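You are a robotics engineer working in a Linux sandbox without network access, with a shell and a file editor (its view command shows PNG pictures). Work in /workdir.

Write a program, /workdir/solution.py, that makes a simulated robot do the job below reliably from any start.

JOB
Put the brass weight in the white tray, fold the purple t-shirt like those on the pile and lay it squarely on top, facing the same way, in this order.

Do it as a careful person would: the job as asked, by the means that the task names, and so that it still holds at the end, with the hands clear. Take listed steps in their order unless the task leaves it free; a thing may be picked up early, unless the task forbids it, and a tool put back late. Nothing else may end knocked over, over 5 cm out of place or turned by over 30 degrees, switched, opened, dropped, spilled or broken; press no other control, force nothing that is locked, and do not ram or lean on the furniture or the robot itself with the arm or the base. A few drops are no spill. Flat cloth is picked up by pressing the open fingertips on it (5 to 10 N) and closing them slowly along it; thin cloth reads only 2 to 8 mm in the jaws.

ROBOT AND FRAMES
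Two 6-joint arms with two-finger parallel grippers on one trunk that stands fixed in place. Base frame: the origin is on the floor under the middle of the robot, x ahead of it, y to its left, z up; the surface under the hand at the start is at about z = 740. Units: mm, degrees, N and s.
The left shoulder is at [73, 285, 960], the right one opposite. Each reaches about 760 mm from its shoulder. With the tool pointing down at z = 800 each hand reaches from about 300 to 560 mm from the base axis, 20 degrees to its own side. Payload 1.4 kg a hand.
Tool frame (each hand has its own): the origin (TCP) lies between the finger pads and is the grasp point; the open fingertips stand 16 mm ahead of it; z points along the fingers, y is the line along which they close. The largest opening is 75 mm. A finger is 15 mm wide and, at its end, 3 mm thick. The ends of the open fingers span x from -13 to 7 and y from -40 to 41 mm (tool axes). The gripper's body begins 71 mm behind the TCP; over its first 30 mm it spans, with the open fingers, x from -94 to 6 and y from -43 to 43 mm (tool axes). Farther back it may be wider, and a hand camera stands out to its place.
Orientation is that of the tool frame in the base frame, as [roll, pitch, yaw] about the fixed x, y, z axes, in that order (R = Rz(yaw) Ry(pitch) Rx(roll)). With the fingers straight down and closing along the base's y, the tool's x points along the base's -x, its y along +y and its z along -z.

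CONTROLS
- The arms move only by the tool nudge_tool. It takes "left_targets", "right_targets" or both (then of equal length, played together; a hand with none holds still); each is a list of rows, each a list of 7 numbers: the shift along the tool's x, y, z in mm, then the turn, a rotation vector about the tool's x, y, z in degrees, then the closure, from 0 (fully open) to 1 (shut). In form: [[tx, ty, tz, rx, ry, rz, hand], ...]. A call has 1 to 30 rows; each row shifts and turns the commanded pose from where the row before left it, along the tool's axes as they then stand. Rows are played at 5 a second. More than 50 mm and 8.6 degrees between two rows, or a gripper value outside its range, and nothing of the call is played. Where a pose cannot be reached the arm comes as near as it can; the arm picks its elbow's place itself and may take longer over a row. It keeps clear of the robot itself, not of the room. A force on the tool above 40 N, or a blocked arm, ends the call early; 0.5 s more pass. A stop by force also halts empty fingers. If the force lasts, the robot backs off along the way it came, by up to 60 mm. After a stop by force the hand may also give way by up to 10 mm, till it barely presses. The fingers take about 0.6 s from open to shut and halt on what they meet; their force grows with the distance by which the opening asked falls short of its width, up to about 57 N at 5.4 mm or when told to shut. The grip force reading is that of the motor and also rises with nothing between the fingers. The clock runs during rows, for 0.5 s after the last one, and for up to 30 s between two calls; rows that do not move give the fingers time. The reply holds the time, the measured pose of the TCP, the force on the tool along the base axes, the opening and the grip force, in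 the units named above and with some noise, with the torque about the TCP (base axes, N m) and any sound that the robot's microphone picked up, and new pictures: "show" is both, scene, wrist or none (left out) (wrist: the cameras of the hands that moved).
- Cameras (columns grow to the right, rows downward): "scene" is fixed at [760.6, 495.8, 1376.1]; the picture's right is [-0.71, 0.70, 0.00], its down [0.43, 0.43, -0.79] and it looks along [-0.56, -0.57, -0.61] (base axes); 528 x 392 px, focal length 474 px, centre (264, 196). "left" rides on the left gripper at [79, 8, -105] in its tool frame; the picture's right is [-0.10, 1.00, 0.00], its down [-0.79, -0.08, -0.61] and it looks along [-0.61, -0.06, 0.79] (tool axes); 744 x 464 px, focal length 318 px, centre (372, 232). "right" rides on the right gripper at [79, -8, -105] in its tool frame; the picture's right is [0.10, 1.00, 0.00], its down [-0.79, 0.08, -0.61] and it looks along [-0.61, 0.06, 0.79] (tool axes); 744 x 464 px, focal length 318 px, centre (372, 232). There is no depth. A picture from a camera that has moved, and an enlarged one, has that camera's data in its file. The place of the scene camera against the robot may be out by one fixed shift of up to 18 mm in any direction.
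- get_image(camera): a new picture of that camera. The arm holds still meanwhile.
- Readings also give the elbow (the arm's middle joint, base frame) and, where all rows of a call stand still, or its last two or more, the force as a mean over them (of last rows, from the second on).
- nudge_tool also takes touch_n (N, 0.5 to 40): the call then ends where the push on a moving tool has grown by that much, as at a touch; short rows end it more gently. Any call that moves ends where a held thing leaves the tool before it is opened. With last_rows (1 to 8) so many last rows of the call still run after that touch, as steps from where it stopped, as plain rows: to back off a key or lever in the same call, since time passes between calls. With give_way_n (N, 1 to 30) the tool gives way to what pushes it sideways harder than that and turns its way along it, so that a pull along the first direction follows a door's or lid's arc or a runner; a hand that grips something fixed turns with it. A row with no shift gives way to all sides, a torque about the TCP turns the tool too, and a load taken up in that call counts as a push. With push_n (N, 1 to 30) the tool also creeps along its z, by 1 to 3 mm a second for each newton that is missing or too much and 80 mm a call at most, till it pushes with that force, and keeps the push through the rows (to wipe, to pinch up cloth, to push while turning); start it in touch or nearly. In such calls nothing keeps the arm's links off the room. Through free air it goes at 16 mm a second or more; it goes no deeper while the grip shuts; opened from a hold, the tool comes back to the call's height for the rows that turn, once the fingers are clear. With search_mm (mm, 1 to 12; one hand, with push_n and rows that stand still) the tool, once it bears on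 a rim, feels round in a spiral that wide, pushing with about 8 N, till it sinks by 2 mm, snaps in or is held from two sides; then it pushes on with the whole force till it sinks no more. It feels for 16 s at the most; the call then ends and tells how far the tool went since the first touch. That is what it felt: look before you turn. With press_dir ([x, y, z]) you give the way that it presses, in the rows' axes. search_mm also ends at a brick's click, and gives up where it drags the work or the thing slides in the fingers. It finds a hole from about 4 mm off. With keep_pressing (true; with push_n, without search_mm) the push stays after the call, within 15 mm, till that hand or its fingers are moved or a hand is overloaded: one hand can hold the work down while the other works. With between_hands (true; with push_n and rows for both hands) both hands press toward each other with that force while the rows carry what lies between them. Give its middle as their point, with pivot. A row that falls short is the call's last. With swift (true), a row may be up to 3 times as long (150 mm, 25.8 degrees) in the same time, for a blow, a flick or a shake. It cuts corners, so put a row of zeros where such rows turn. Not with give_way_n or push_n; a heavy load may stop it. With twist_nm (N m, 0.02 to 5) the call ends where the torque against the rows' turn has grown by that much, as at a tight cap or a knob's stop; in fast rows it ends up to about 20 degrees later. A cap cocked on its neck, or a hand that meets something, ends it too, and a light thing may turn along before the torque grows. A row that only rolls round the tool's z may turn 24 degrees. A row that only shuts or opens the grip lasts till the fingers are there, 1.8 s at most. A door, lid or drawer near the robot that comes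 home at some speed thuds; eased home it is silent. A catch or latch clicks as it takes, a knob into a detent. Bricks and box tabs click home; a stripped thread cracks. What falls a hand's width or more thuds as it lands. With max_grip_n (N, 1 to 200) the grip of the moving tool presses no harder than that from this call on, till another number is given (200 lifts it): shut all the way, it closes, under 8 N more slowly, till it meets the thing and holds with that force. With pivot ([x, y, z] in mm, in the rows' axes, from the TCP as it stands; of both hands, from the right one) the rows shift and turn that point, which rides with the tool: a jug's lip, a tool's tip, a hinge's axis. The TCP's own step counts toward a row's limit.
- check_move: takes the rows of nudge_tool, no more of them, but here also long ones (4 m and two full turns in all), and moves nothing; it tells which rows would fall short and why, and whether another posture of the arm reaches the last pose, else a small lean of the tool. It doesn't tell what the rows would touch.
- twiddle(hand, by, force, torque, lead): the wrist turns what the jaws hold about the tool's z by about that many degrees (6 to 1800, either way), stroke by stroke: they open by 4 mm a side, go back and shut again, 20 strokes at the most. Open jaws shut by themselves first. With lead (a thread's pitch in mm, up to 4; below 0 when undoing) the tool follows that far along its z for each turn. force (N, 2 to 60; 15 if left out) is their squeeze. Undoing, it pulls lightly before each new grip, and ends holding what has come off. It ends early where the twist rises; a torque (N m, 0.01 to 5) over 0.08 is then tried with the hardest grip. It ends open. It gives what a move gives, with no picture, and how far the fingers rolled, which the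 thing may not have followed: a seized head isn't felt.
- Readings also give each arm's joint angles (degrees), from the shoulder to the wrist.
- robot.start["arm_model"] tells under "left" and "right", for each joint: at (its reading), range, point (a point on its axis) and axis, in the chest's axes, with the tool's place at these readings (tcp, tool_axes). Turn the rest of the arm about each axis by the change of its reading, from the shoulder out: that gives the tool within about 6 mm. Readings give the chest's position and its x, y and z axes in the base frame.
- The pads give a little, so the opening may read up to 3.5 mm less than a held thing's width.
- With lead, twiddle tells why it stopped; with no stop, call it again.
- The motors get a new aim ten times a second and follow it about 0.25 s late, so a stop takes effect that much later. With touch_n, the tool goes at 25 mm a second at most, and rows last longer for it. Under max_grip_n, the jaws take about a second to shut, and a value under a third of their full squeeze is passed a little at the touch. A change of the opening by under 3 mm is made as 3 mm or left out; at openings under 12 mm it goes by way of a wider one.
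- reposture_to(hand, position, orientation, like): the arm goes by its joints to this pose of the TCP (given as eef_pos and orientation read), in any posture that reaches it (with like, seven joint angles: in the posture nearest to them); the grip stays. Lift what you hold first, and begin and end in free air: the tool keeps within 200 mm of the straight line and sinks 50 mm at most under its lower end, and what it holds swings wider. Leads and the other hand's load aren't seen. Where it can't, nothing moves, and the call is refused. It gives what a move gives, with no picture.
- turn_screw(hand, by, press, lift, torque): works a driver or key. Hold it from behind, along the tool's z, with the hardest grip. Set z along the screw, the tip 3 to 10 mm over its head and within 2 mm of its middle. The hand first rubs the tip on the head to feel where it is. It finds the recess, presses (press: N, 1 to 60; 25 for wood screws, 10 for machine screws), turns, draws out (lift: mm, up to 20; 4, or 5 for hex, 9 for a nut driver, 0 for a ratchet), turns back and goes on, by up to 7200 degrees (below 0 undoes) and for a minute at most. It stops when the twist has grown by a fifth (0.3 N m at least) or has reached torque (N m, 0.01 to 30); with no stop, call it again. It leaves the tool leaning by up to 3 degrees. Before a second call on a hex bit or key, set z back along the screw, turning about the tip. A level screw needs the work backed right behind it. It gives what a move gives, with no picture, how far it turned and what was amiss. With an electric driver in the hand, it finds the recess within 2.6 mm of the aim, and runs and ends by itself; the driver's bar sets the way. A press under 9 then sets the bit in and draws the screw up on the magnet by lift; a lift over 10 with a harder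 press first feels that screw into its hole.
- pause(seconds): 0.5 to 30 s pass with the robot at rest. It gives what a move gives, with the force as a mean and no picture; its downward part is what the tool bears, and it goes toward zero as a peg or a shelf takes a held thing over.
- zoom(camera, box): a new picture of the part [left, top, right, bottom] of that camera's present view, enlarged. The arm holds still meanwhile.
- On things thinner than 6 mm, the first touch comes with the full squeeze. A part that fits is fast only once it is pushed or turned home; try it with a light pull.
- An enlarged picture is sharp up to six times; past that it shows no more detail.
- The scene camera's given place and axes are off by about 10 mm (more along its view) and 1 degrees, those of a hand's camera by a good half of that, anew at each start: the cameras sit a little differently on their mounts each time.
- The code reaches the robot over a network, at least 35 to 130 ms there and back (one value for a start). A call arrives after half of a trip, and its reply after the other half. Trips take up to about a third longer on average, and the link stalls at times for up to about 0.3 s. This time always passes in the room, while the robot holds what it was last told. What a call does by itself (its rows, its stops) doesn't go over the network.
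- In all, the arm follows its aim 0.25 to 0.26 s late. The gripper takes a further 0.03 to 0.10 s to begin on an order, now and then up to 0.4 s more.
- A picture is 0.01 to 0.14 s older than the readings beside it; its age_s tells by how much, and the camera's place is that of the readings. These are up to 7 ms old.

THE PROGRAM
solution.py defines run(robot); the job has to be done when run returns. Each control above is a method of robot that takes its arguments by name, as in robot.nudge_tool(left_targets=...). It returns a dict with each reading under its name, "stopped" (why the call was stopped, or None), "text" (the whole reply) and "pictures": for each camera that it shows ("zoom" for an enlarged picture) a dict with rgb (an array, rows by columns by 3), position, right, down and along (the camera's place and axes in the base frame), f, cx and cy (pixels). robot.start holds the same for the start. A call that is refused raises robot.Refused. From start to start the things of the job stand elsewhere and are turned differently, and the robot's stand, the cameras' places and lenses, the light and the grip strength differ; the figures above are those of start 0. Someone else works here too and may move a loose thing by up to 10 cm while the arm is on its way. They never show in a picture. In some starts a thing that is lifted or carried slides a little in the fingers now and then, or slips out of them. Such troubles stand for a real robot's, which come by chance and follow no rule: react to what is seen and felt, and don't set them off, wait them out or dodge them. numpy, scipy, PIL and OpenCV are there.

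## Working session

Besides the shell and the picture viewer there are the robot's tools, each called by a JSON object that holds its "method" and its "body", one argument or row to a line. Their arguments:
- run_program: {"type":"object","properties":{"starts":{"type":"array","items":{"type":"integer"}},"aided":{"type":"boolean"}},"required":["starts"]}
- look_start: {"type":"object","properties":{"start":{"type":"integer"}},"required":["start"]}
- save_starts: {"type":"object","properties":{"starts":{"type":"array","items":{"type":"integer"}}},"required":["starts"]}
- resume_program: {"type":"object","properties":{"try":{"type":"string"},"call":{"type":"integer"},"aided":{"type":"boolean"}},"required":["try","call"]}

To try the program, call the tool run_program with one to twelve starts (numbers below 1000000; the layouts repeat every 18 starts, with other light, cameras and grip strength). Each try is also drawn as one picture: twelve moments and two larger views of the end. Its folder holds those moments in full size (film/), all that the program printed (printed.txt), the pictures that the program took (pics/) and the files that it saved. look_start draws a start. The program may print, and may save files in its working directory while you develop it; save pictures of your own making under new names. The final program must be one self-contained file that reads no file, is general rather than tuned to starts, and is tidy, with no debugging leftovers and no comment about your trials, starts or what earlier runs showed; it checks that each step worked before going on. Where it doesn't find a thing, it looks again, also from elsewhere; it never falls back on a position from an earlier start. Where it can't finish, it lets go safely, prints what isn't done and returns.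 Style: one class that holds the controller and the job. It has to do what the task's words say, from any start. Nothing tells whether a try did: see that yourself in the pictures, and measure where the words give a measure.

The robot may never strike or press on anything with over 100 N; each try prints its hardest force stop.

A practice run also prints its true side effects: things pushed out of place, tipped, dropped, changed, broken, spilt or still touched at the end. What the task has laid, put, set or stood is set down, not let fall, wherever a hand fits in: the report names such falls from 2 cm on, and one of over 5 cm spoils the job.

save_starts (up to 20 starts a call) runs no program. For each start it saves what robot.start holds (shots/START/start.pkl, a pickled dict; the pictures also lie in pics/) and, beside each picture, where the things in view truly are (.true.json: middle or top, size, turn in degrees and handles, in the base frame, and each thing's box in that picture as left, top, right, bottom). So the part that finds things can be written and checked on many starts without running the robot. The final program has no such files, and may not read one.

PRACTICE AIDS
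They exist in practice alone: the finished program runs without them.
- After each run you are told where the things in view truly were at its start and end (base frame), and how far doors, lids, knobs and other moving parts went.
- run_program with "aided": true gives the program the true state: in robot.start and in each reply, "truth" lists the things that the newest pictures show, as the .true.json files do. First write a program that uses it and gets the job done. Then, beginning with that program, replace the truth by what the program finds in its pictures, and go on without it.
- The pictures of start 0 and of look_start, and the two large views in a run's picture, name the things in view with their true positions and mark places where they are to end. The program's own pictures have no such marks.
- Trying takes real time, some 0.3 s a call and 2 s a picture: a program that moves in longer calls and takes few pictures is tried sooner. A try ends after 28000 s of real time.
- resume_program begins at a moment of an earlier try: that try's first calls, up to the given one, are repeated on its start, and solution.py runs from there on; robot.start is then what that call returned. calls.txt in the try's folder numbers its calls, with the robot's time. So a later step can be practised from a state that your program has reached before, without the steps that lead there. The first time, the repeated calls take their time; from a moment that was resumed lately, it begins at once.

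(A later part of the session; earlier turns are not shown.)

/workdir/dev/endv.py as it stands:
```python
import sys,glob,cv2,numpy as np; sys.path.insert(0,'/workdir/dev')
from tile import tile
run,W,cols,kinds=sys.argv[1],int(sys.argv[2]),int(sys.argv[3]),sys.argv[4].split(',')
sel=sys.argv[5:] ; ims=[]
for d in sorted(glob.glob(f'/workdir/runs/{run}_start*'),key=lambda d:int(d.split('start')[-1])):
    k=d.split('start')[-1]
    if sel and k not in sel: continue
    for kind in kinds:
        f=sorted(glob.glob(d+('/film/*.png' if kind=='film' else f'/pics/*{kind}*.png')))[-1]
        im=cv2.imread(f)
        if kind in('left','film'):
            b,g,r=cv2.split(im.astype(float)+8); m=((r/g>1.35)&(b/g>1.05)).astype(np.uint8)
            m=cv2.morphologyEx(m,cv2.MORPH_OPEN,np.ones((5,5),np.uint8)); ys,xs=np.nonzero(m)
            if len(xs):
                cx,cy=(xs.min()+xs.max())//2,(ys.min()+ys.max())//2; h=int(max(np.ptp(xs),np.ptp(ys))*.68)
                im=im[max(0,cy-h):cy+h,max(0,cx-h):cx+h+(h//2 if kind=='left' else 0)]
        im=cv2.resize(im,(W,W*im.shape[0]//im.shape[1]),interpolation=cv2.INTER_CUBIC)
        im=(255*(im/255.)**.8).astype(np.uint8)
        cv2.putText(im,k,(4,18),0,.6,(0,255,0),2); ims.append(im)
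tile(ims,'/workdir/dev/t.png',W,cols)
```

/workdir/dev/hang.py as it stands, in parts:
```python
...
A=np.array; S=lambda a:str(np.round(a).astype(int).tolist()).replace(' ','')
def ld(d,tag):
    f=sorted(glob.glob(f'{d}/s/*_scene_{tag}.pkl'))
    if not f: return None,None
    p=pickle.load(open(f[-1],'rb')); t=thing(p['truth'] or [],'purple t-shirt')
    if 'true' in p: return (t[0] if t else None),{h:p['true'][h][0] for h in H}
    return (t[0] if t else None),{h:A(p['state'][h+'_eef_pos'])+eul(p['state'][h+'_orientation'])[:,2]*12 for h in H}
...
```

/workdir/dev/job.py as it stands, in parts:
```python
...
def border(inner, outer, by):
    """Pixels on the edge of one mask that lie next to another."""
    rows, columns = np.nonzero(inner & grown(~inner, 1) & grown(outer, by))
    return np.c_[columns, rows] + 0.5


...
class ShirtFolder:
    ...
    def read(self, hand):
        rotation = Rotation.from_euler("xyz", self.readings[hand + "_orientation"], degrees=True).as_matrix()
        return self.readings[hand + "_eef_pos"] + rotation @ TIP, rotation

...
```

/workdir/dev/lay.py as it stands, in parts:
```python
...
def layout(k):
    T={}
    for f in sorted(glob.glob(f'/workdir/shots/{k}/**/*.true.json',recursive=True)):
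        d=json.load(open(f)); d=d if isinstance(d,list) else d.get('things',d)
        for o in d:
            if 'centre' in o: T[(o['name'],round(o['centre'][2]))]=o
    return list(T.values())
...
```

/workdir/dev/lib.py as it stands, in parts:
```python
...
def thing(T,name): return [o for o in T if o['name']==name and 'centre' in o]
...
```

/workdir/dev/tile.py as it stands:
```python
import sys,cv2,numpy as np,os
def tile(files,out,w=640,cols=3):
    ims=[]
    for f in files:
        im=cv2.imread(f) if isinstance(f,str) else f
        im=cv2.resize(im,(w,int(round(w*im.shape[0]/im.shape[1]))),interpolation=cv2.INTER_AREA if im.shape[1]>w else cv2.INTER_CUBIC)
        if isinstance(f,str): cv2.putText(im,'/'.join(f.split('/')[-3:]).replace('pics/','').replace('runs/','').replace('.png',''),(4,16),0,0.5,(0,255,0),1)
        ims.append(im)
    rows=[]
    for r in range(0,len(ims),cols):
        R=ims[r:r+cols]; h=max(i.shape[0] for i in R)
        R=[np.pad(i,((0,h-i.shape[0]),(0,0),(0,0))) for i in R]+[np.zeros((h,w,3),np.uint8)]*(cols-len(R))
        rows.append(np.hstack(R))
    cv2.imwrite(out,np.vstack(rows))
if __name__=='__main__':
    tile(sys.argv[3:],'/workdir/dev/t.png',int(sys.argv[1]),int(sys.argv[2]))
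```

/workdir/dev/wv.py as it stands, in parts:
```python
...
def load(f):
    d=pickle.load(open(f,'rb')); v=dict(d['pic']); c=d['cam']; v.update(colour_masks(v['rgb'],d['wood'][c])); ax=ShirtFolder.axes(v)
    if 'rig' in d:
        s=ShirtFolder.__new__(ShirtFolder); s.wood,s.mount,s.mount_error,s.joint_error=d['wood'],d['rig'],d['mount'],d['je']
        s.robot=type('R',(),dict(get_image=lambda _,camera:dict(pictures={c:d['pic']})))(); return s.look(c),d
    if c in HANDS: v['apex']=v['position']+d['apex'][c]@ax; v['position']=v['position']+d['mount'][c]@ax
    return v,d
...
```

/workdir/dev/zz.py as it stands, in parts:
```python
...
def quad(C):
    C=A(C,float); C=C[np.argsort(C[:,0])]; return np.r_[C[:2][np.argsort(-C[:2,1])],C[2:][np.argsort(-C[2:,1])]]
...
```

{"method": "run_program", "body": {
  "starts": [2021,2039,2057,23,2075,2027,2045,2063,29,2038,22,2020],
  "aided": true
}}

```text
start 2021: the program ran to its end; ended at 136 s after 102 calls; force stops 0; side effects: none; picture: runs/030_start2021/film.png
truly, at the start (base frame, mm): brass weight middle [386.0, -4.0, 757.0], turned 71.0 degrees; white tray top [494.0, 400.0, 752.0], turned 86.0 degrees; purple t-shirt middle [579.0, -205.0, 742.0], its own corners (two of the hem, then the upper outer ends) [[348.0, -38.0, 742.0], [348.0, -371.0, 742.0], [694.0, -457.0, 743.0], [694.0, 48.0, 743.0]], the middle of its top edge [782.0, -205.0, 742.0], 100% lying open; folded purple t-shirt middle [476.0, 228.0, 779.0], turned -93.0 degrees; folded purple t-shirt middle [486.0, 228.0, 758.0], turned -96.0 degrees; shirt pile board middle [477.0, 283.0, 744.0], turned -94.0 degrees; white tray middle [494.0, 400.0, 759.0], turned -94.0 degrees
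truly, at the end (base frame, mm): brass weight middle [501.0, 401.0, 769.0], turned 124.0 degrees; white tray top [494.0, 400.0, 752.0], turned 86.0 degrees; purple t-shirt middle [461.0, 232.0, 805.0], its own corners (two of the hem, then the upper outer ends) [[530.0, 259.0, 807.0], [530.0, 207.0, 803.0], [528.0, 245.0, 805.0], [503.0, 174.0, 820.0]], the middle of its top edge [574.0, 229.0, 791.0], 29% lying open; white tray middle [494.0, 400.0, 759.0], turned -94.0 degrees; shirt pile board middle [477.0, 283.0, 744.0], turned -94.0 degrees; folded purple t-shirt middle [476.0, 228.0, 779.0], turned -93.0 degrees; folded purple t-shirt middle [486.0, 228.0, 758.0], turned -96.0 degrees

start 2039: the program ran to its end; ended at 134 s after 100 calls; force stops 0; side effects: none; picture: runs/030_start2039/film.png
truly, at the start (base frame, mm): brass weight middle [386.0, -4.0, 757.0], turned 71.0 degrees; white tray top [494.0, 399.0, 752.0], turned 86.0 degrees; purple t-shirt middle [579.0, -205.0, 742.0], its own corners (two of the hem, then the upper outer ends) [[348.0, -38.0, 742.0], [348.0, -371.0, 742.0], [694.0, -457.0, 743.0], [694.0, 47.0, 743.0]], the middle of its top edge [782.0, -205.0, 742.0], 100% lying open; folded purple t-shirt middle [476.0, 228.0, 779.0], turned -93.0 degrees; folded purple t-shirt middle [486.0, 227.0, 758.0], turned -96.0 degrees; shirt pile board middle [477.0, 282.0, 744.0], turned -94.0 degrees; white tray middle [494.0, 399.0, 759.0], turned -94.0 degrees
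truly, at the end (base frame, mm): brass weight middle [502.0, 402.0, 769.0], turned 128.0 degrees; white tray top [494.0, 399.0, 752.0], turned 86.0 degrees; purple t-shirt middle [458.0, 236.0, 805.0], its own corners (two of the hem, then the upper outer ends) [[558.0, 276.0, 797.0], [556.0, 214.0, 796.0], [497.0, 245.0, 798.0], [500.0, 182.0, 816.0]], the middle of its top edge [568.0, 227.0, 791.0], 27% lying open; white tray middle [494.0, 399.0, 759.0], turned -94.0 degrees; shirt pile board middle [477.0, 282.0, 744.0], turned -94.0 degrees; folded purple t-shirt middle [476.0, 228.0, 779.0], turned -93.0 degrees; folded purple t-shirt middle [486.0, 228.0, 758.0], turned -96.0 degrees

start 2057: the program ran to its end; ended at 142 s after 98 calls; force stops 0; side effects: none; picture: runs/030_start2057/film.png
truly, at the start (base frame, mm): brass weight middle [386.0, -4.0, 757.0], turned 71.0 degrees; white tray top [494.0, 399.0, 752.0], turned 86.0 degrees; purple t-shirt middle [579.0, -205.0, 742.0], its own corners (two of the hem, then the upper outer ends) [[348.0, -38.0, 742.0], [348.0, -371.0, 742.0], [694.0, -457.0, 743.0], [694.0, 47.0, 743.0]], the middle of its top edge [782.0, -205.0, 742.0], 100% lying open; folded purple t-shirt middle [476.0, 228.0, 779.0], turned -93.0 degrees; folded purple t-shirt middle [486.0, 227.0, 758.0], turned -96.0 degrees; shirt pile board middle [477.0, 282.0, 744.0], turned -94.0 degrees; white tray middle [494.0, 399.0, 759.0], turned -94.0 degrees
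truly, at the end (base frame, mm): brass weight middle [497.0, 408.0, 769.0], turned 127.0 degrees; white tray top [494.0, 399.0, 752.0], turned 86.0 degrees; purple t-shirt middle [461.0, 234.0, 805.0], its own corners (two of the hem, then the upper outer ends) [[547.0, 313.0, 791.0], [552.0, 226.0, 803.0], [506.0, 242.0, 798.0], [499.0, 172.0, 819.0]], the middle of its top edge [572.0, 217.0, 791.0], 26% lying open; white tray middle [494.0, 399.0, 759.0], turned -94.0 degrees; shirt pile board middle [477.0, 282.0, 744.0], turned -94.0 degrees; folded purple t-shirt middle [476.0, 228.0, 779.0], turned -93.0 degrees; folded purple t-shirt middle [486.0, 228.0, 758.0], turned -96.0 degrees

start 23: the program ran to its end; ended at 147 s after 97 calls; force stops 0; side effects: none; picture: runs/030_start23/film.png
truly, at the start (base frame, mm): brass weight middle [386.0, -4.0, 757.0], turned 71.0 degrees; white tray top [494.0, 399.0, 752.0], turned 86.0 degrees; purple t-shirt middle [579.0, -205.0, 742.0], its own corners (two of the hem, then the upper outer ends) [[348.0, -38.0, 742.0], [348.0, -371.0, 742.0], [694.0, -457.0, 743.0], [694.0, 47.0, 743.0]], the middle of its top edge [782.0, -205.0, 742.0], 100% lying open; folded purple t-shirt middle [476.0, 228.0, 779.0], turned -93.0 degrees; folded purple t-shirt middle [486.0, 227.0, 758.0], turned -96.0 degrees; shirt pile board middle [477.0, 282.0, 744.0], turned -94.0 degrees
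truly, at the end (base frame, mm): brass weight middle [499.0, 403.0, 769.0], turned 126.0 degrees; white tray top [494.0, 399.0, 752.0], turned 86.0 degrees; purple t-shirt middle [459.0, 234.0, 804.0], its own corners (two of the hem, then the upper outer ends) [[532.0, 275.0, 800.0], [540.0, 220.0, 800.0], [513.0, 232.0, 800.0], [507.0, 175.0, 810.0]], the middle of its top edge [573.0, 217.0, 791.0], 27% lying open; white tray middle [494.0, 399.0, 759.0], turned -94.0 degrees; shirt pile board middle [477.0, 282.0, 744.0], turned -94.0 degrees; folded purple t-shirt middle [476.0, 228.0, 779.0], turned -93.0 degrees; folded purple t-shirt middle [486.0, 228.0, 758.0], turned -96.0 degrees

start 2075: the program ran to its end; ended at 127 s after 96 calls; force stops 0; side effects: none; picture: runs/030_start2075/film.png
truly, at the start (base frame, mm): brass weight middle [386.0, -4.0, 757.0], turned 71.0 degrees; white tray top [494.0, 399.0, 752.0], turned 86.0 degrees; purple t-shirt middle [579.0, -205.0, 742.0], its own corners (two of the hem, then the upper outer ends) [[348.0, -38.0, 742.0], [348.0, -371.0, 742.0], [694.0, -457.0, 743.0], [694.0, 47.0, 743.0]], the middle of its top edge [782.0, -205.0, 742.0], 100% lying open; folded purple t-shirt middle [476.0, 228.0, 779.0], turned -93.0 degrees; folded purple t-shirt middle [486.0, 227.0, 758.0], turned -96.0 degrees; shirt pile board middle [477.0, 282.0, 744.0], turned -94.0 degrees; white tray middle [494.0, 399.0, 759.0], turned -94.0 degrees
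truly, at the end (base frame, mm): brass weight middle [499.0, 404.0, 769.0], turned 128.0 degrees; white tray top [494.0, 399.0, 752.0], turned 86.0 degrees; purple t-shirt middle [463.0, 238.0, 803.0], its own corners (two of the hem, then the upper outer ends) [[549.0, 276.0, 803.0], [548.0, 224.0, 800.0], [510.0, 237.0, 799.0], [533.0, 208.0, 805.0]], the middle of its top edge [577.0, 229.0, 791.0], 29% lying open; white tray middle [494.0, 399.0, 759.0], turned -94.0 degrees; shirt pile board middle [477.0, 282.0, 744.0], turned -94.0 degrees; folded purple t-shirt middle [476.0, 228.0, 779.0], turned -93.0 degrees; folded purple t-shirt middle [486.0, 228.0, 758.0], turned -96.0 degrees

start 2027: the program ran to its end; ended at 138 s after 103 calls; force stops 0; side effects: none; picture: runs/030_start2027/film.png
truly, at the start (base frame, mm): brass weight middle [460.0, -69.0, 757.0], turned 61.0 degrees; white tray top [530.0, 293.0, 752.0], turned 88.0 degrees; purple t-shirt middle [579.0, -305.0, 742.0], its own corners (two of the hem, then the upper outer ends) [[348.0, -138.0, 742.0], [348.0, -471.0, 742.0], [694.0, -557.0, 743.0], [694.0, -53.0, 743.0]], the middle of its top edge [782.0, -305.0, 742.0], 100% lying open; folded purple t-shirt middle [517.0, 121.0, 779.0], turned -91.0 degrees; folded purple t-shirt middle [527.0, 123.0, 758.0], turned -94.0 degrees; shirt pile board middle [517.0, 176.0, 744.0], turned -92.0 degrees; white tray middle [530.0, 293.0, 759.0], turned -92.0 degrees
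truly, at the end (base frame, mm): brass weight middle [539.0, 291.0, 769.0], turned 101.0 degrees; white tray top [530.0, 293.0, 752.0], turned 88.0 degrees; purple t-shirt middle [496.0, 128.0, 803.0], its own corners (two of the hem, then the upper outer ends) [[578.0, 158.0, 795.0], [591.0, 111.0, 796.0], [540.0, 137.0, 795.0], [562.0, 80.0, 806.0]], the middle of its top edge [608.0, 111.0, 791.0], 27% lying open; white tray middle [530.0, 293.0, 759.0], turned -92.0 degrees; shirt pile board middle [517.0, 176.0, 744.0], turned -92.0 degrees; folded purple t-shirt middle [517.0, 121.0, 779.0], turned -91.0 degrees; folded purple t-shirt middle [527.0, 123.0, 758.0], turned -94.0 degrees

start 2045: the program ran to its end; ended at 132 s after 90 calls; force stops 0; side effects: none; picture: runs/030_start2045/film.png
truly, at the start (base frame, mm): brass weight middle [460.0, -69.0, 757.0], turned 61.0 degrees; white tray top [530.0, 293.0, 752.0], turned 88.0 degrees; purple t-shirt middle [579.0, -305.0, 742.0], its own corners (two of the hem, then the upper outer ends) [[348.0, -138.0, 742.0], [348.0, -471.0, 742.0], [694.0, -557.0, 743.0], [694.0, -53.0, 743.0]], the middle of its top edge [782.0, -305.0, 742.0], 100% lying open; folded purple t-shirt middle [517.0, 121.0, 779.0], turned -91.0 degrees; folded purple t-shirt middle [527.0, 123.0, 758.0], turned -94.0 degrees; shirt pile board middle [517.0, 176.0, 744.0], turned -92.0 degrees; white tray middle [530.0, 293.0, 759.0], turned -92.0 degrees
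truly, at the end (base frame, mm): brass weight middle [538.0, 296.0, 769.0], turned 104.0 degrees; white tray top [530.0, 293.0, 752.0], turned 88.0 degrees; purple t-shirt middle [502.0, 125.0, 803.0], its own corners (two of the hem, then the upper outer ends) [[576.0, 136.0, 797.0], [593.0, 90.0, 798.0], [550.0, 118.0, 796.0], [556.0, 66.0, 816.0]], the middle of its top edge [615.0, 125.0, 791.0], 28% lying open; white tray middle [530.0, 293.0, 759.0], turned -92.0 degrees; shirt pile board middle [517.0, 176.0, 744.0], turned -92.0 degrees; folded purple t-shirt middle [517.0, 121.0, 779.0], turned -91.0 degrees; folded purple t-shirt middle [527.0, 123.0, 758.0], turned -94.0 degrees

start 2063: the program ran to its end; ended at 122 s after 90 calls; force stops 0; side effects: none; picture: runs/030_start2063/film.png
truly, at the start (base frame, mm): brass weight middle [460.0, -69.0, 757.0], turned 61.0 degrees; white tray top [530.0, 293.0, 752.0], turned 88.0 degrees; purple t-shirt middle [579.0, -305.0, 742.0], its own corners (two of the hem, then the upper outer ends) [[348.0, -138.0, 742.0], [348.0, -471.0, 742.0], [694.0, -557.0, 743.0], [694.0, -53.0, 743.0]], the middle of its top edge [782.0, -305.0, 742.0], 100% lying open; folded purple t-shirt middle [517.0, 121.0, 779.0], turned -91.0 degrees; folded purple t-shirt middle [527.0, 123.0, 758.0], turned -94.0 degrees; shirt pile board middle [517.0, 176.0, 744.0], turned -92.0 degrees; white tray middle [530.0, 293.0, 759.0], turned -92.0 degrees
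truly, at the end (base frame, mm): brass weight middle [542.0, 297.0, 769.0], turned 103.0 degrees; white tray top [532.0, 293.0, 752.0], turned 87.0 degrees; purple t-shirt middle [504.0, 125.0, 803.0], its own corners (two of the hem, then the upper outer ends) [[583.0, 138.0, 802.0], [586.0, 96.0, 805.0], [555.0, 127.0, 796.0], [552.0, 67.0, 812.0]], the middle of its top edge [615.0, 119.0, 791.0], 28% lying open; white tray middle [532.0, 293.0, 759.0], turned -93.0 degrees; shirt pile board middle [517.0, 176.0, 744.0], turned -92.0 degrees; folded purple t-shirt middle [517.0, 121.0, 779.0], turned -91.0 degrees; folded purple t-shirt middle [527.0, 123.0, 758.0], turned -94.0 degrees

start 29: the program ran to its end; ended at 138 s after 96 calls; force stops 0; side effects: none; picture: runs/030_start29/film.png
truly, at the start (base frame, mm): brass weight middle [460.0, -69.0, 757.0], turned 61.0 degrees; white tray top [530.0, 293.0, 752.0], turned 88.0 degrees; purple t-shirt middle [579.0, -305.0, 742.0], its own corners (two of the hem, then the upper outer ends) [[348.0, -138.0, 742.0], [348.0, -471.0, 742.0], [694.0, -557.0, 743.0], [694.0, -53.0, 743.0]], the middle of its top edge [782.0, -305.0, 742.0], 100% lying open; folded purple t-shirt middle [517.0, 121.0, 779.0], turned -91.0 degrees; folded purple t-shirt middle [527.0, 123.0, 758.0], turned -94.0 degrees; shirt pile board middle [517.0, 176.0, 744.0], turned -92.0 degrees; white tray middle [530.0, 293.0, 759.0], turned -92.0 degrees
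truly, at the end (base frame, mm): brass weight middle [541.0, 291.0, 769.0], turned 101.0 degrees; white tray top [530.0, 293.0, 752.0], turned 88.0 degrees; purple t-shirt middle [495.0, 128.0, 803.0], its own corners (two of the hem, then the upper outer ends) [[580.0, 155.0, 801.0], [593.0, 100.0, 796.0], [539.0, 139.0, 799.0], [548.0, 73.0, 810.0]], the middle of its top edge [605.0, 120.0, 791.0], 27% lying open; white tray middle [530.0, 293.0, 759.0], turned -92.0 degrees; shirt pile board middle [517.0, 176.0, 744.0], turned -92.0 degrees; folded purple t-shirt middle [517.0, 121.0, 779.0], turned -91.0 degrees; folded purple t-shirt middle [527.0, 123.0, 758.0], turned -94.0 degrees

start 2038: the program ran to its end; ended at 163 s after 122 calls; force stops 0; side effects: none; picture: runs/030_start2038/film.png
truly, at the start (base frame, mm): brass weight middle [471.0, -148.0, 757.0], turned 90.0 degrees; white tray top [526.0, 241.0, 752.0], turned 83.0 degrees; purple t-shirt middle [579.0, -355.0, 742.0], its own corners (two of the hem, then the upper outer ends) [[348.0, -188.0, 742.0], [348.0, -521.0, 742.0], [694.0, -607.0, 743.0], [694.0, -103.0, 743.0]], the middle of its top edge [782.0, -355.0, 742.0], 100% lying open; folded purple t-shirt middle [499.0, 71.0, 779.0], turned -96.0 degrees; folded purple t-shirt middle [509.0, 68.0, 758.0], turned -99.0 degrees; shirt pile board middle [503.0, 125.0, 744.0], turned -97.0 degrees; white tray middle [526.0, 241.0, 759.0], turned -97.0 degrees
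truly, at the end (base frame, mm): brass weight middle [549.0, 238.0, 769.0], turned 128.0 degrees; white tray top [526.0, 241.0, 752.0], turned 83.0 degrees; purple t-shirt middle [485.0, 75.0, 803.0], its own corners (two of the hem, then the upper outer ends) [[596.0, 99.0, 797.0], [600.0, 30.0, 798.0], [526.0, 117.0, 799.0], [540.0, 23.0, 805.0]], the middle of its top edge [584.0, 53.0, 803.0], 27% lying open; white tray middle [526.0, 241.0, 759.0], turned -97.0 degrees; shirt pile board middle [503.0, 125.0, 744.0], turned -97.0 degrees; folded purple t-shirt middle [499.0, 71.0, 779.0], turned -96.0 degrees; folded purple t-shirt middle [509.0, 68.0, 758.0], turned -98.0 degrees

start 22: the program ran to its end; ended at 143 s after 116 calls; force stops 0; side effects: none; picture: runs/030_start22/film.png
truly, at the start (base frame, mm): brass weight middle [471.0, -148.0, 757.0], turned 90.0 degrees; white tray top [526.0, 241.0, 752.0], turned 83.0 degrees; purple t-shirt middle [579.0, -355.0, 742.0], its own corners (two of the hem, then the upper outer ends) [[348.0, -188.0, 742.0], [348.0, -521.0, 742.0], [694.0, -607.0, 743.0], [694.0, -103.0, 743.0]], the middle of its top edge [782.0, -355.0, 742.0], 100% lying open; folded purple t-shirt middle [499.0, 71.0, 779.0], turned -96.0 degrees; folded purple t-shirt middle [509.0, 68.0, 758.0], turned -99.0 degrees; shirt pile board middle [503.0, 125.0, 744.0], turned -97.0 degrees; white tray middle [526.0, 241.0, 759.0], turned -97.0 degrees
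truly, at the end (base frame, mm): brass weight middle [547.0, 241.0, 769.0], turned 133.0 degrees; white tray top [526.0, 241.0, 752.0], turned 83.0 degrees; purple t-shirt middle [482.0, 75.0, 802.0], its own corners (two of the hem, then the upper outer ends) [[563.0, 90.0, 792.0], [571.0, 40.0, 795.0], [562.0, 81.0, 798.0], [538.0, 30.0, 813.0]], the middle of its top edge [586.0, 55.0, 791.0], 28% lying open; white tray middle [526.0, 241.0, 759.0], turned -97.0 degrees; shirt pile board middle [503.0, 125.0, 744.0], turned -97.0 degrees; folded purple t-shirt middle [499.0, 71.0, 779.0], turned -96.0 degrees; folded purple t-shirt middle [509.0, 68.0, 758.0], turned -98.0 degrees

start 2020: the program ran to its end; ended at 141 s after 108 calls; force stops 0; side effects: none; picture: runs/030_start2020/film.png
truly, at the start (base frame, mm): brass weight middle [471.0, -148.0, 757.0], turned 90.0 degrees; white tray top [526.0, 241.0, 752.0], turned 83.0 degrees; purple t-shirt middle [579.0, -355.0, 742.0], its own corners (two of the hem, then the upper outer ends) [[348.0, -188.0, 742.0], [348.0, -521.0, 742.0], [694.0, -607.0, 743.0], [694.0, -103.0, 743.0]], the middle of its top edge [782.0, -355.0, 742.0], 100% lying open; folded purple t-shirt middle [499.0, 71.0, 779.0], turned -96.0 degrees; folded purple t-shirt middle [509.0, 68.0, 758.0], turned -99.0 degrees; shirt pile board middle [503.0, 125.0, 744.0], turned -97.0 degrees; white tray middle [526.0, 241.0, 759.0], turned -97.0 degrees
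truly, at the end (base frame, mm): brass weight middle [546.0, 238.0, 769.0], turned 129.0 degrees; white tray top [526.0, 241.0, 752.0], turned 83.0 degrees; purple t-shirt middle [480.0, 76.0, 804.0], its own corners (two of the hem, then the upper outer ends) [[549.0, 86.0, 804.0], [545.0, 48.0, 801.0], [547.0, 76.0, 794.0], [551.0, 40.0, 806.0]], the middle of its top edge [593.0, 67.0, 791.0], 29% lying open; white tray middle [526.0, 241.0, 759.0], turned -97.0 degrees; shirt pile board middle [503.0, 125.0, 744.0], turned -97.0 degrees; folded purple t-shirt middle [499.0, 71.0, 779.0], turned -96.0 degrees; folded purple t-shirt middle [509.0, 68.0, 758.0], turned -98.0 degrees
```

```bash
cd /workdir; python dev/rl.py 030; python dev/slip.py 030 v | tail -14 | head -8; python dev/endv.py 030 400 4 left; cp dev/t.png dev/t2.png; python dev/endv.py 030 400 4 zoom
```

```text
030 22 {} yaw 2.0/1.7 hem [75,-78] sh [86,-90] own [19,-11] W 174 -1.5/32 -1.5/29 skew -2.2 [-2.6 -0.4]  
    [ -2. -26.] -106 -2 -> near [[-101,83],[-103,-83]] far [[86,85],[62,-124]] neck [87,-22] hem [[58,22],[72,-26]]
    [-10. -10.] -105 3.2 -> near [[-103,84],[-95,-82]] far [[80,102],[74,-114]] neck [88,-7] hem [[61,25],[74,-24]]
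030 23 {} yaw 4.6/2.9 hem [101,-87] sh [87,-73] own [53,-28] W 174 3.5/30 3.5/24 skew -0.3 [ 9.8 -2.7]  
    [ 2. -8.] -106 -2 -> near [[-92,89],[-88,-86]] far [[92,91],[97,-82]] neck [96,-5] hem [[52,50],[63,-5]]
030 29 {} yaw 1.4/1.3 hem [93,-88] sh [86,-81] own [36,-29] W 184 -1.7/32 -1.7/31 skew -1.3 [ 0.3 -3.6]  
    [2. 2.] -106 -2 -> near [[-95,95],[-102,-87]] far [[85,94],[82,-90]] neck [88,0] hem [[61,35],[75,-20]]
030 2020 {} yaw 0.8/1.0 hem [83,-82] sh [88,-87] own [20,-17] W 177 0.8/28 0.8/32 skew 3.5 [ 3.1 -1.4]  
    [0. 0.] -106 -2 -> near [[-103,82],[-107,-89]] far [[81,107],[90,-89]] neck [93,7] hem [[47,20],[48,-18]]
030 2021 {} yaw 4.7/4.6 hem [90,-89] sh [88,-87] own [32,-27] W 183 1.8/32 1.8/26 skew 5.2 [ 8.8 -5.1]  
    [10. 8.] -106 -2 -> near [[-97,88],[-88,-87]] far [[96,94],[93,-91]] neck [98,6] hem [[51,34],[54,-18]]
030 2027 {} yaw 4.1/2.7 hem [91,-90] sh [86,-85] own [22,-37] W 173 0.1/34 0.1/30 skew -1.1 [ 3.1 -2.8]  
    None -106 -2 -> near [[-92,82],[-97,-78]] far [[95,82],[86,-96]] neck [94,-16] hem [[66,36],[73,-15]]
    [ -4. -10.] -111 2.0 -> near [[-101,82],[-96,-79]] far [[84,99],[89,-86]] neck [90,-8] hem [[60,38],[74,-9]]
030 2038 {} yaw 1.6/1.5 hem [81,-85] sh [85,-90] own [21,-31] W 171 -18.0/36 -18.0/34 skew -6.8 [-14.5 -21.4]  
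    [-18. -26.] -106 -2 -> near [[-94,80],[-97,-82]] far [[76,97],[66,-112]] neck [81,-22] hem [[88,32],[97,-48]]
    [-14. -14.] -100 3.2 -> near [[-95,80],[-84,-81]] far [[78,103],[98,-75]] neck [85,-9] hem [[94,38],[105,-30]]
030 2039 {} yaw 3.6/2.1 hem [107,-72] sh [88,-54] own [49,-8] W 184 2.7/32 2.7/28 skew 2.3 [11.7 -6.4]  
    [-4. 4.] -106 -2 -> near [[-96,96],[-85,-94]] far [[80,100],[94,-76]] neck [91,4] hem [[79,52],[81,-10]]
030 2045 {} yaw 2.8/2.4 hem [91,-80] sh [88,-78] own [26,-21] W 183 -2.0/30 -2.0/32 skew 4.0 [ 4. -8.]  
    [0. 8.] -106 -2 -> near [[-96,92],[-97,-85]] far [[96,95],[91,-82]] neck [98,6] hem [[59,16],[77,-29]]
030 2057 {} yaw 1.3/1.2 hem [97,-84] sh [88,-76] own [40,-25] W 181 1.1/32 1.1/28 skew 0.2 [ 6.5 -4.2]  
    [10. 0.] -106 -2 -> near [[-92,90],[-85,-92]] far [[89,92],[95,-85]] neck [95,-5] hem [[65,89],[75,3]]
030 2063 {} yaw 3.1/2.4 hem [95,-86] sh [86,-78] own [32,-33] W 184 1.7/29 1.7/33 skew 2.4 [ 8.2 -4.8]  
    [6. 6.] -106 -2 -> near [[-92,92],[-96,-89]] far [[96,93],[90,-90]] neck [97,-1] hem [[65,17],[68,-25]]
030 2075 {} yaw 5.0/4.4 hem [92,-82] sh [89,-80] own [38,-22] W 182 0.6/32 0.6/31 skew 3.6 [ 8.  -6.9]  
    [ 4. 12.] -106 -2 -> near [[-96,79],[-85,-93]] far [[78,114],[103,-75]] neck [101,7] hem [[68,52],[71,1]]
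030_start2045 l [  9.6  -3.1  -1.6  -2.2   0.1   0.5   5.1  30.    2.    4.7 756.6]
030_start2075 l [  9.3   4.7  -2.4  -3.   -1.2   0.4   7.6  32.    4.    5.9 759.1]
030_start2075 r [  8.1   4.1   0.6   0.1   1.5   1.4   5.2  31.    4.    4.2 746. ]
030_start2038 l [  7.9  -0.7  -1.8  -2.5  -0.6   0.5   6.6  36.    5.    4.2 759.3]
030_start22 l [  7.7   4.7  -0.6  -1.    0.8   0.9   6.   32.    2.    1.5 754.7]
030_start2045 r [  6.9  -4.    0.3  -1.3   1.5   1.5   7.   32.    2.    7.9 749.9]
030_start2020 l [  6.9   3.9  -0.7  -1.6   0.1   1.    5.7  28.    5.    3.7 754.8]
030_start2021 l [  6.4   4.3  -1.7  -2.9  -0.6   1.    5.6  32.    4.    6.6 759.7]
```

View /workdir/dev/t.png

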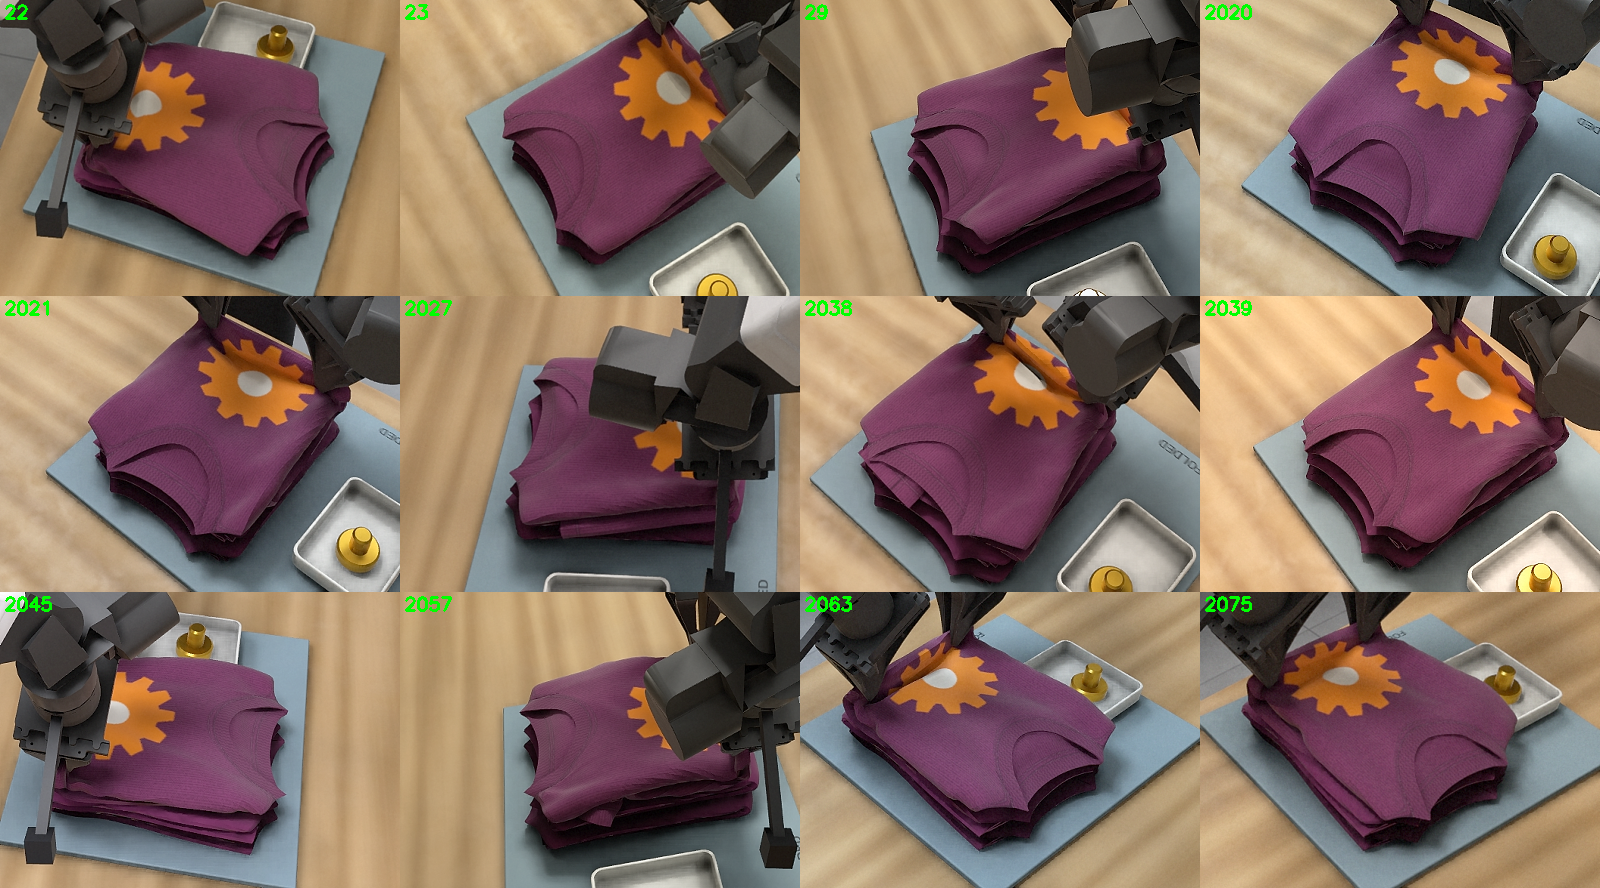

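```bash
cd /workdir; awk '/NOTE edges/{f=1} f' runs/030_start2038/log.txt | grep -v "look\|LOOK" | head -34 | cut -c1-200; cat > dev/reg.py <<'E'
from zz import *
from scipy.optimize import least_squares
rows=[];lab=[]
for run in sys.argv[1].split(','):
  for d in glob.glob(f'/workdir/runs/{run}_start*'):
    k=int(d.split('start')[-1]); txt=open(d+'/log.txt').read(); s,_=ld(d,'strip'); fl=sorted(glob.glob(d+'/s/*_landed.pkl'))
    if not s or not fl: continue
    sk,g=re.findall(r'NOTE skew (\S+) \[(.*)\]',txt)[-1]; g=A(g.split(),float)
    if len(g)<2: continue
    p=pickle.load(open(fl[0],'rb')); e=thing(p['truth'],'purple t-shirt')[0]
    pile=max(thing(p['truth'],'folded purple t-shirt')+thing(layout(k%18),'folded purple t-shirt'),key=lambda o:round(o['centre'][2],-1))
    f=lambda p:((A(p)-pile['centre'])@rz(pile['yaw']+90))[...,:2]; Q=quad(f(e['corners'])); n=f(e['neck']); h=f(e['own_corners'])[:2]
    c=Q[:2,1].mean(); tw=-2*(int(run)>=30)
    o=A(s['own_corners']); Qs=quad(s['corners']); asym=(o[:2,1].mean()-Qs[:2,1].mean())
    rows.append([k%18,float(sk),g[1]-g[0],n[1]-c-2.6*tw,h[:,1].mean()-c-asym-1.6*tw,Q[1,0]-Q[0,0]-3*tw,c,Q[:2,0].mean(),n[0],h[:,0].mean(),g.mean()]); lab.append(f'{run}:{k}')
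R=A(rows); np.set_printoptions(precision=2,suppress=True,linewidth=200)
print('L read vis neck hem slant c nearx neckx hemx gap',len(R)); print(R.mean(0)); print(R.std(0))
Xm=np.c_[R[:,1:3],np.ones(len(R))]
for nm,y in(('neck',R[:,3]),('hem',R[:,4]),('hem-neck',R[:,4]-R[:,3]),('slant',R[:,5])):
    r=least_squares(lambda b:Xm@b-y,np.zeros(3),loss='soft_l1',f_scale=8); print(nm,r.x,y.std().round(1),r.fun.std().round(1))
for L in range(18):
    m=R[:,0]==L
    if m.any(): print(m.sum(),R[m].mean(0).round())
E
cd dev; python reg.py 025,026,027,029,030
```

```text
NOTE edges [ 87.3  85.  -78.  -91.1]
measure_pile t=101 n=1 gap=194 | l [467  71 856] d=[2 0 6] tilt=2 F=[ 3 -2  2] w=74.5 g=0
NOTE pile [167.9 106.2  -6.4] [167.  104.7  -6.3]
pinch        t=105 n=14 gap=(5, 'ha', 'ha') | l [476 -95 796] d=[ 6  2 11] tilt=29 F=[1 0 2] w=69.5 g=0 | r [ 475 -210  792] d=[ 3 -1  7] tilt=31 F=[0 2 2] w=69.8 g=0
NOTE skew 3.0 [-11.2  -2.5]
NOTE half L -6.8 8
NOTE half R -6.8 29
press        t=108 n=11 gap=(-15, 'ha', 'ha') | l [ 467 -120  759] d=[ 6 -2 28] tilt=30 F=[2 0 8] w=69.5 g=1 | r [ 472 -208  750] d=[ 4  1 19] tilt=33 F=[-2  0  7] w=69.8 g=0
NOTE skew -2.4 [-1.2  0.1]
NOTE half L -0.5 37
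NOTE half R -0.5 32
press        t=111 n=12 gap=(-9, 'ha', 'ha') | l [ 467 -117  759] d=[ 6 -6 28] tilt=30 F=[-4  3  7] w=69.5 g=0
NOTE skew -2.2 [2.2 0.7]
NOTE half L 1.5 35
NOTE half R 1.5 32
press        t=115 n=12 gap=(-4, 'ha', 'ha') | l [ 464 -113  759] d=[ 2 -8 28] tilt=30 F=[-4  3  6] w=69.5 g=0
NOTE skew -4.8 [ 7.2 31.9]
NOTE half L 19.6 30
NOTE half R 19.6 32
press        t=118 n=12 gap=(-4, 'ha', 'ha') | l [ 482 -113  759] d=[ 5 -8 28] tilt=31 F=[0 0 7] w=69.5 g=0 | r [ 492 -208  750] d=[ 4  1 19] tilt=33 F=[-2  0  6] w=69.8 g=0
NOTE skew -6.8 [-14.5 -21.4]
NOTE half L -18.0 36
NOTE half R -18.0 34
pinch        t=128 n=12 gap=(-2, 'ha', 'ha') | l [ 487 -119  759] d=[  9 -14  28] tilt=33 F=[ 1 -2  6] w=7.6 g=20 | r [ 496 -206  749] d=[ 8  3 18] tilt=33 F=[-2  0  6] w=6.8 g=19
lay_on_pile  t=132 n=11 gap=(14, 'ha', 'ha') | l [ 487 -113 1026] d=[ -3  -7 -10] tilt=56 F=[-3  0 -2] w=7.6 g=19 | r [ 491 -215 1024] d=[ -2   4 -12] tilt=57 F=[ 1  1 -2] w=6.5 g=18
lay          t=135 n=16 gap=90 | l [ 645  102 1014] d=[-10  -6   9] tilt=62 F=[-1 -2  1] w=7.2 g=18 | r [ 634    3 1012] d=[-5  6  7] tilt=62 F=[-4 -1 -1] w=6.5 g=17
lay          t=139 n=15 gap=(6, 'ha', 'ha') | l [415 129 816] d=[ 6 -7  0] tilt=31 F=[ 5 -1  1] w=7.2 g=18 | r [398  31 818] d=[6 6 2] tilt=34 F=[4 3 0] w=6.5 g=17
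NOTE collar [-18. -26.] -106 -2
lay_on_pile  t=143 n=12 gap=31 | l [596 108 990] d=[-6 -6  0] tilt=55 F=[-11  -1  -4] w=7.2 g=17 | r [585   7 992] d=[-4  5  2] tilt=55 F=[-11  -3  -4] w=6.5 g=17
lay          t=146 n=10 gap=92 | l [ 644  102 1012] d=[-6 -7  7] tilt=61 F=[ 0 -1  1] w=7.2 g=18 | r [ 638    0 1011] d=[-6  4  6] tilt=63 F=[-2  1  1] w=6.5 g=16
lay          t=149 n=15 gap=(6, 'ha', 'ha') | l [417 129 817] d=[ 8 -7  1] tilt=31 F=[ 4 -2  1] w=7.2 g=17 | r [409  28 819] d=[6 5 3] tilt=33 F=[3 3 0] w=6.1 g=15
NOTE collar [-14. -14.] -100 3.2
lay_on_pile  t=156 n=1 gap=(6, 'ha', 'ha') | l [412 133 814] d=[ 2 -2 -2] tilt=30 F=[ 3 -1  0] w=30.2 g=0 | r [411  31 820] d=[8 8 4] tilt=34 F=[2 0 1] w=30.2 g=0
lay_on_pile  t=157 n=3 gap=31 | l [386 173 898] d=[-4 -3 -8] tilt=29 F=[-3  0 -1] w=30.2 g=0 | r [381 -18 897] d=[-2 -1 -9] tilt=31 F=[-3  0 -3] w=30.2 g=0
L read vis neck hem slant c nearx neckx hemx gap 54
[  7.94  -0.06  -3.16   3.7    4.16   2.49   1.64 -98.79  90.53  58.43  -0.26]
[ 4.16  3.05  7.8  11.63 13.42  7.03  3.85  5.77  6.45 12.81  3.17]
neck [1.14 0.16 4.63] 11.6 11.1
hem [-0.81 -0.63  0.45] 13.4 13.0
hem-neck [-1.68 -0.81 -1.61] 18.9 18.3
slant [ 0.01 -0.48  1.15] 7.0 5.9
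1 [   0.   -2.    3.   11.    4.   -3.    1. -100.   83.   47.   -2.]
1 [   1.   -1.   -2.    1.    2.  -12.    3. -103.   84.   45.   -1.]
1 [   2.   -2.    5.   18.   24.    2.    2. -104.   88.   51.   -1.]
3 [   3.   -2.    8.    4.    4.   -1.   -4. -105.   82.   33.    0.]
6 [   4.   -1.   -2.   -4.   -5.   -0.   -1. -100.   88.   64.   -3.]
11 [  5.   3. -12.   3.  18.  12.  -1. -90.  97.  67.   2.]
3 [   6.   -3.    3.   -8.    5.   -1.    1. -104.   91.   55.    0.]
3 [   7.   -0.   -5.   11.   -2.    6.    8. -100.   92.   59.    1.]
1 [   8.   -2.    5.    6.   -3.    6.    0. -102.   80.   43.   -3.]
2 [  9.   1.  -4.  -3.   2.   0.  10. -96.  95.  68.   0.]
1 [ 10.  -0.  -1.  -1.   0.  10.   5. -95.  96.  51.   2.]
9 [ 11.   2. -10.   7.   2.   2.   2. -96.  92.  66.  -1.]
4 [  12.   -3.    3.    7.    9.   -1.    5. -103.   90.   58.   -1.]
2 [  13.   -2.    5.    8.   -9.   -3.    1. -102.   83.   58.   -1.]
2 [  14.   -2.    1.   -2.    8.   -5.    2. -103.   88.   44.   -0.]
2 [  15.    0.    4.    8.  -12.   -6.    4. -108.   85.   52.    3.]
2 [  16.   -5.    5.   11.   -9.   -1.    3. -105.   82.   50.   -1.]
```

View /workdir/dev/t2.png

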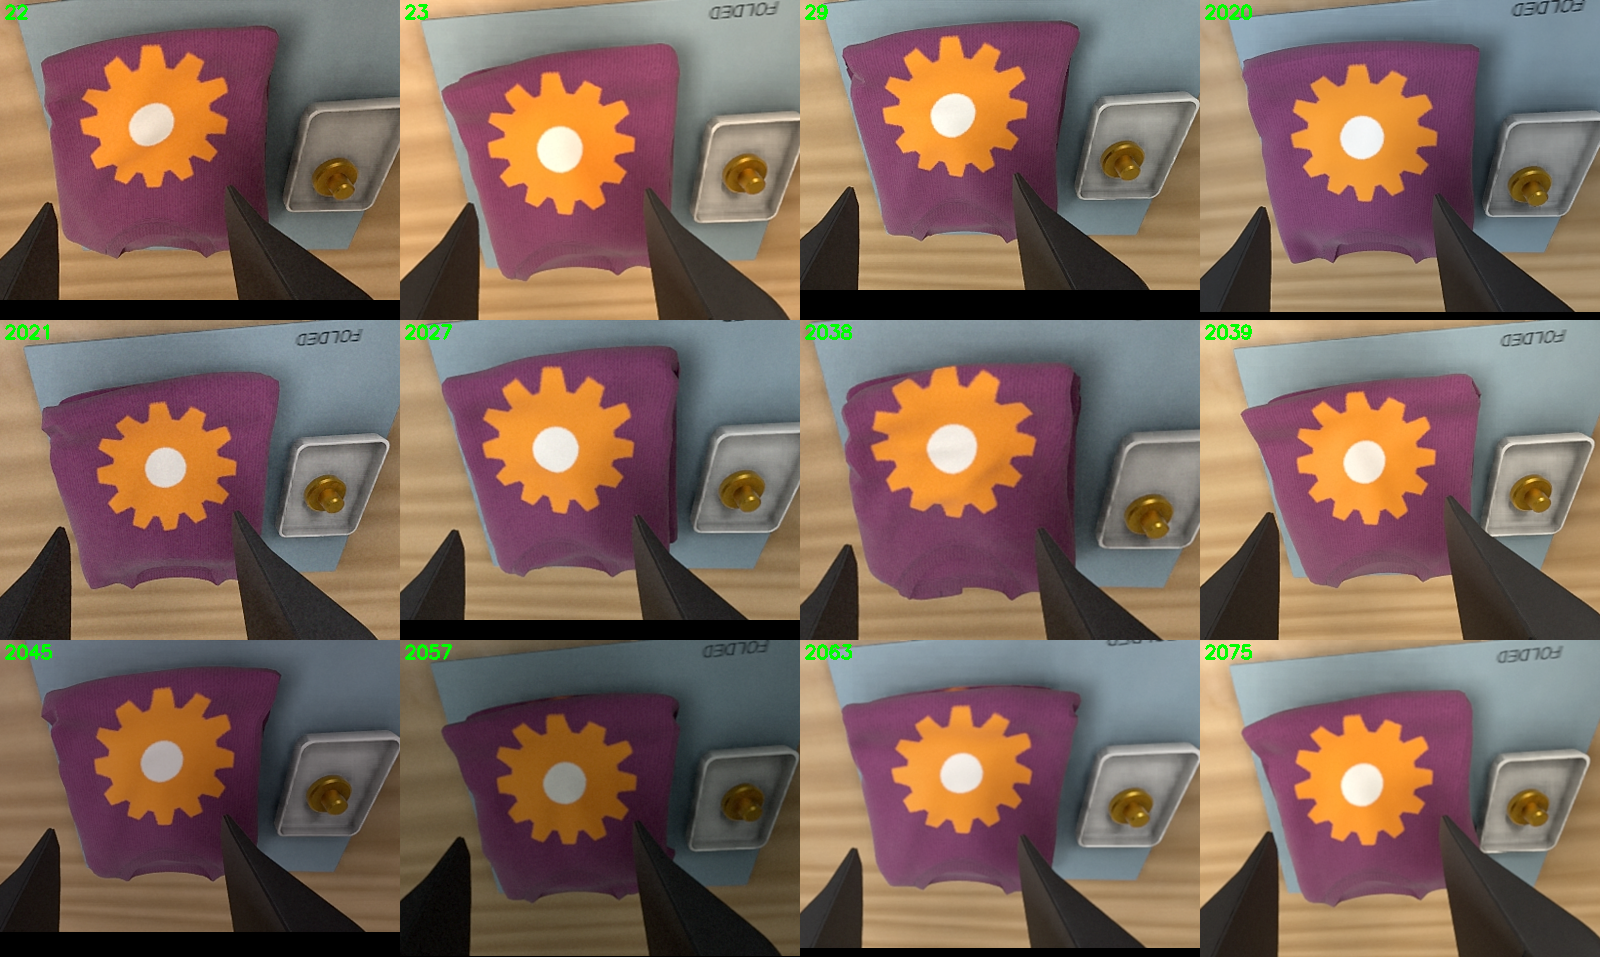

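```bash
cd /workdir/dev; cat > pb.py <<'E'
from wv import *
fs=sorted(glob.glob('/workdir/runs/030_start2038/s/*_pinch.pkl'))[-6:-2]; ims=[]
for f in fs:
    v,d=load(f); im=v['rgb'][:,:,::-1].copy(); im[v['brass']]=(255,255,0)
    for p in border(v['orange'],v['purple'],3).astype(int): im[p[1],p[0]]=(0,255,0)
    ims.append(im)
tile(ims,'t.png',600,2)
E
python pb.py
```

```text
(no output)
```

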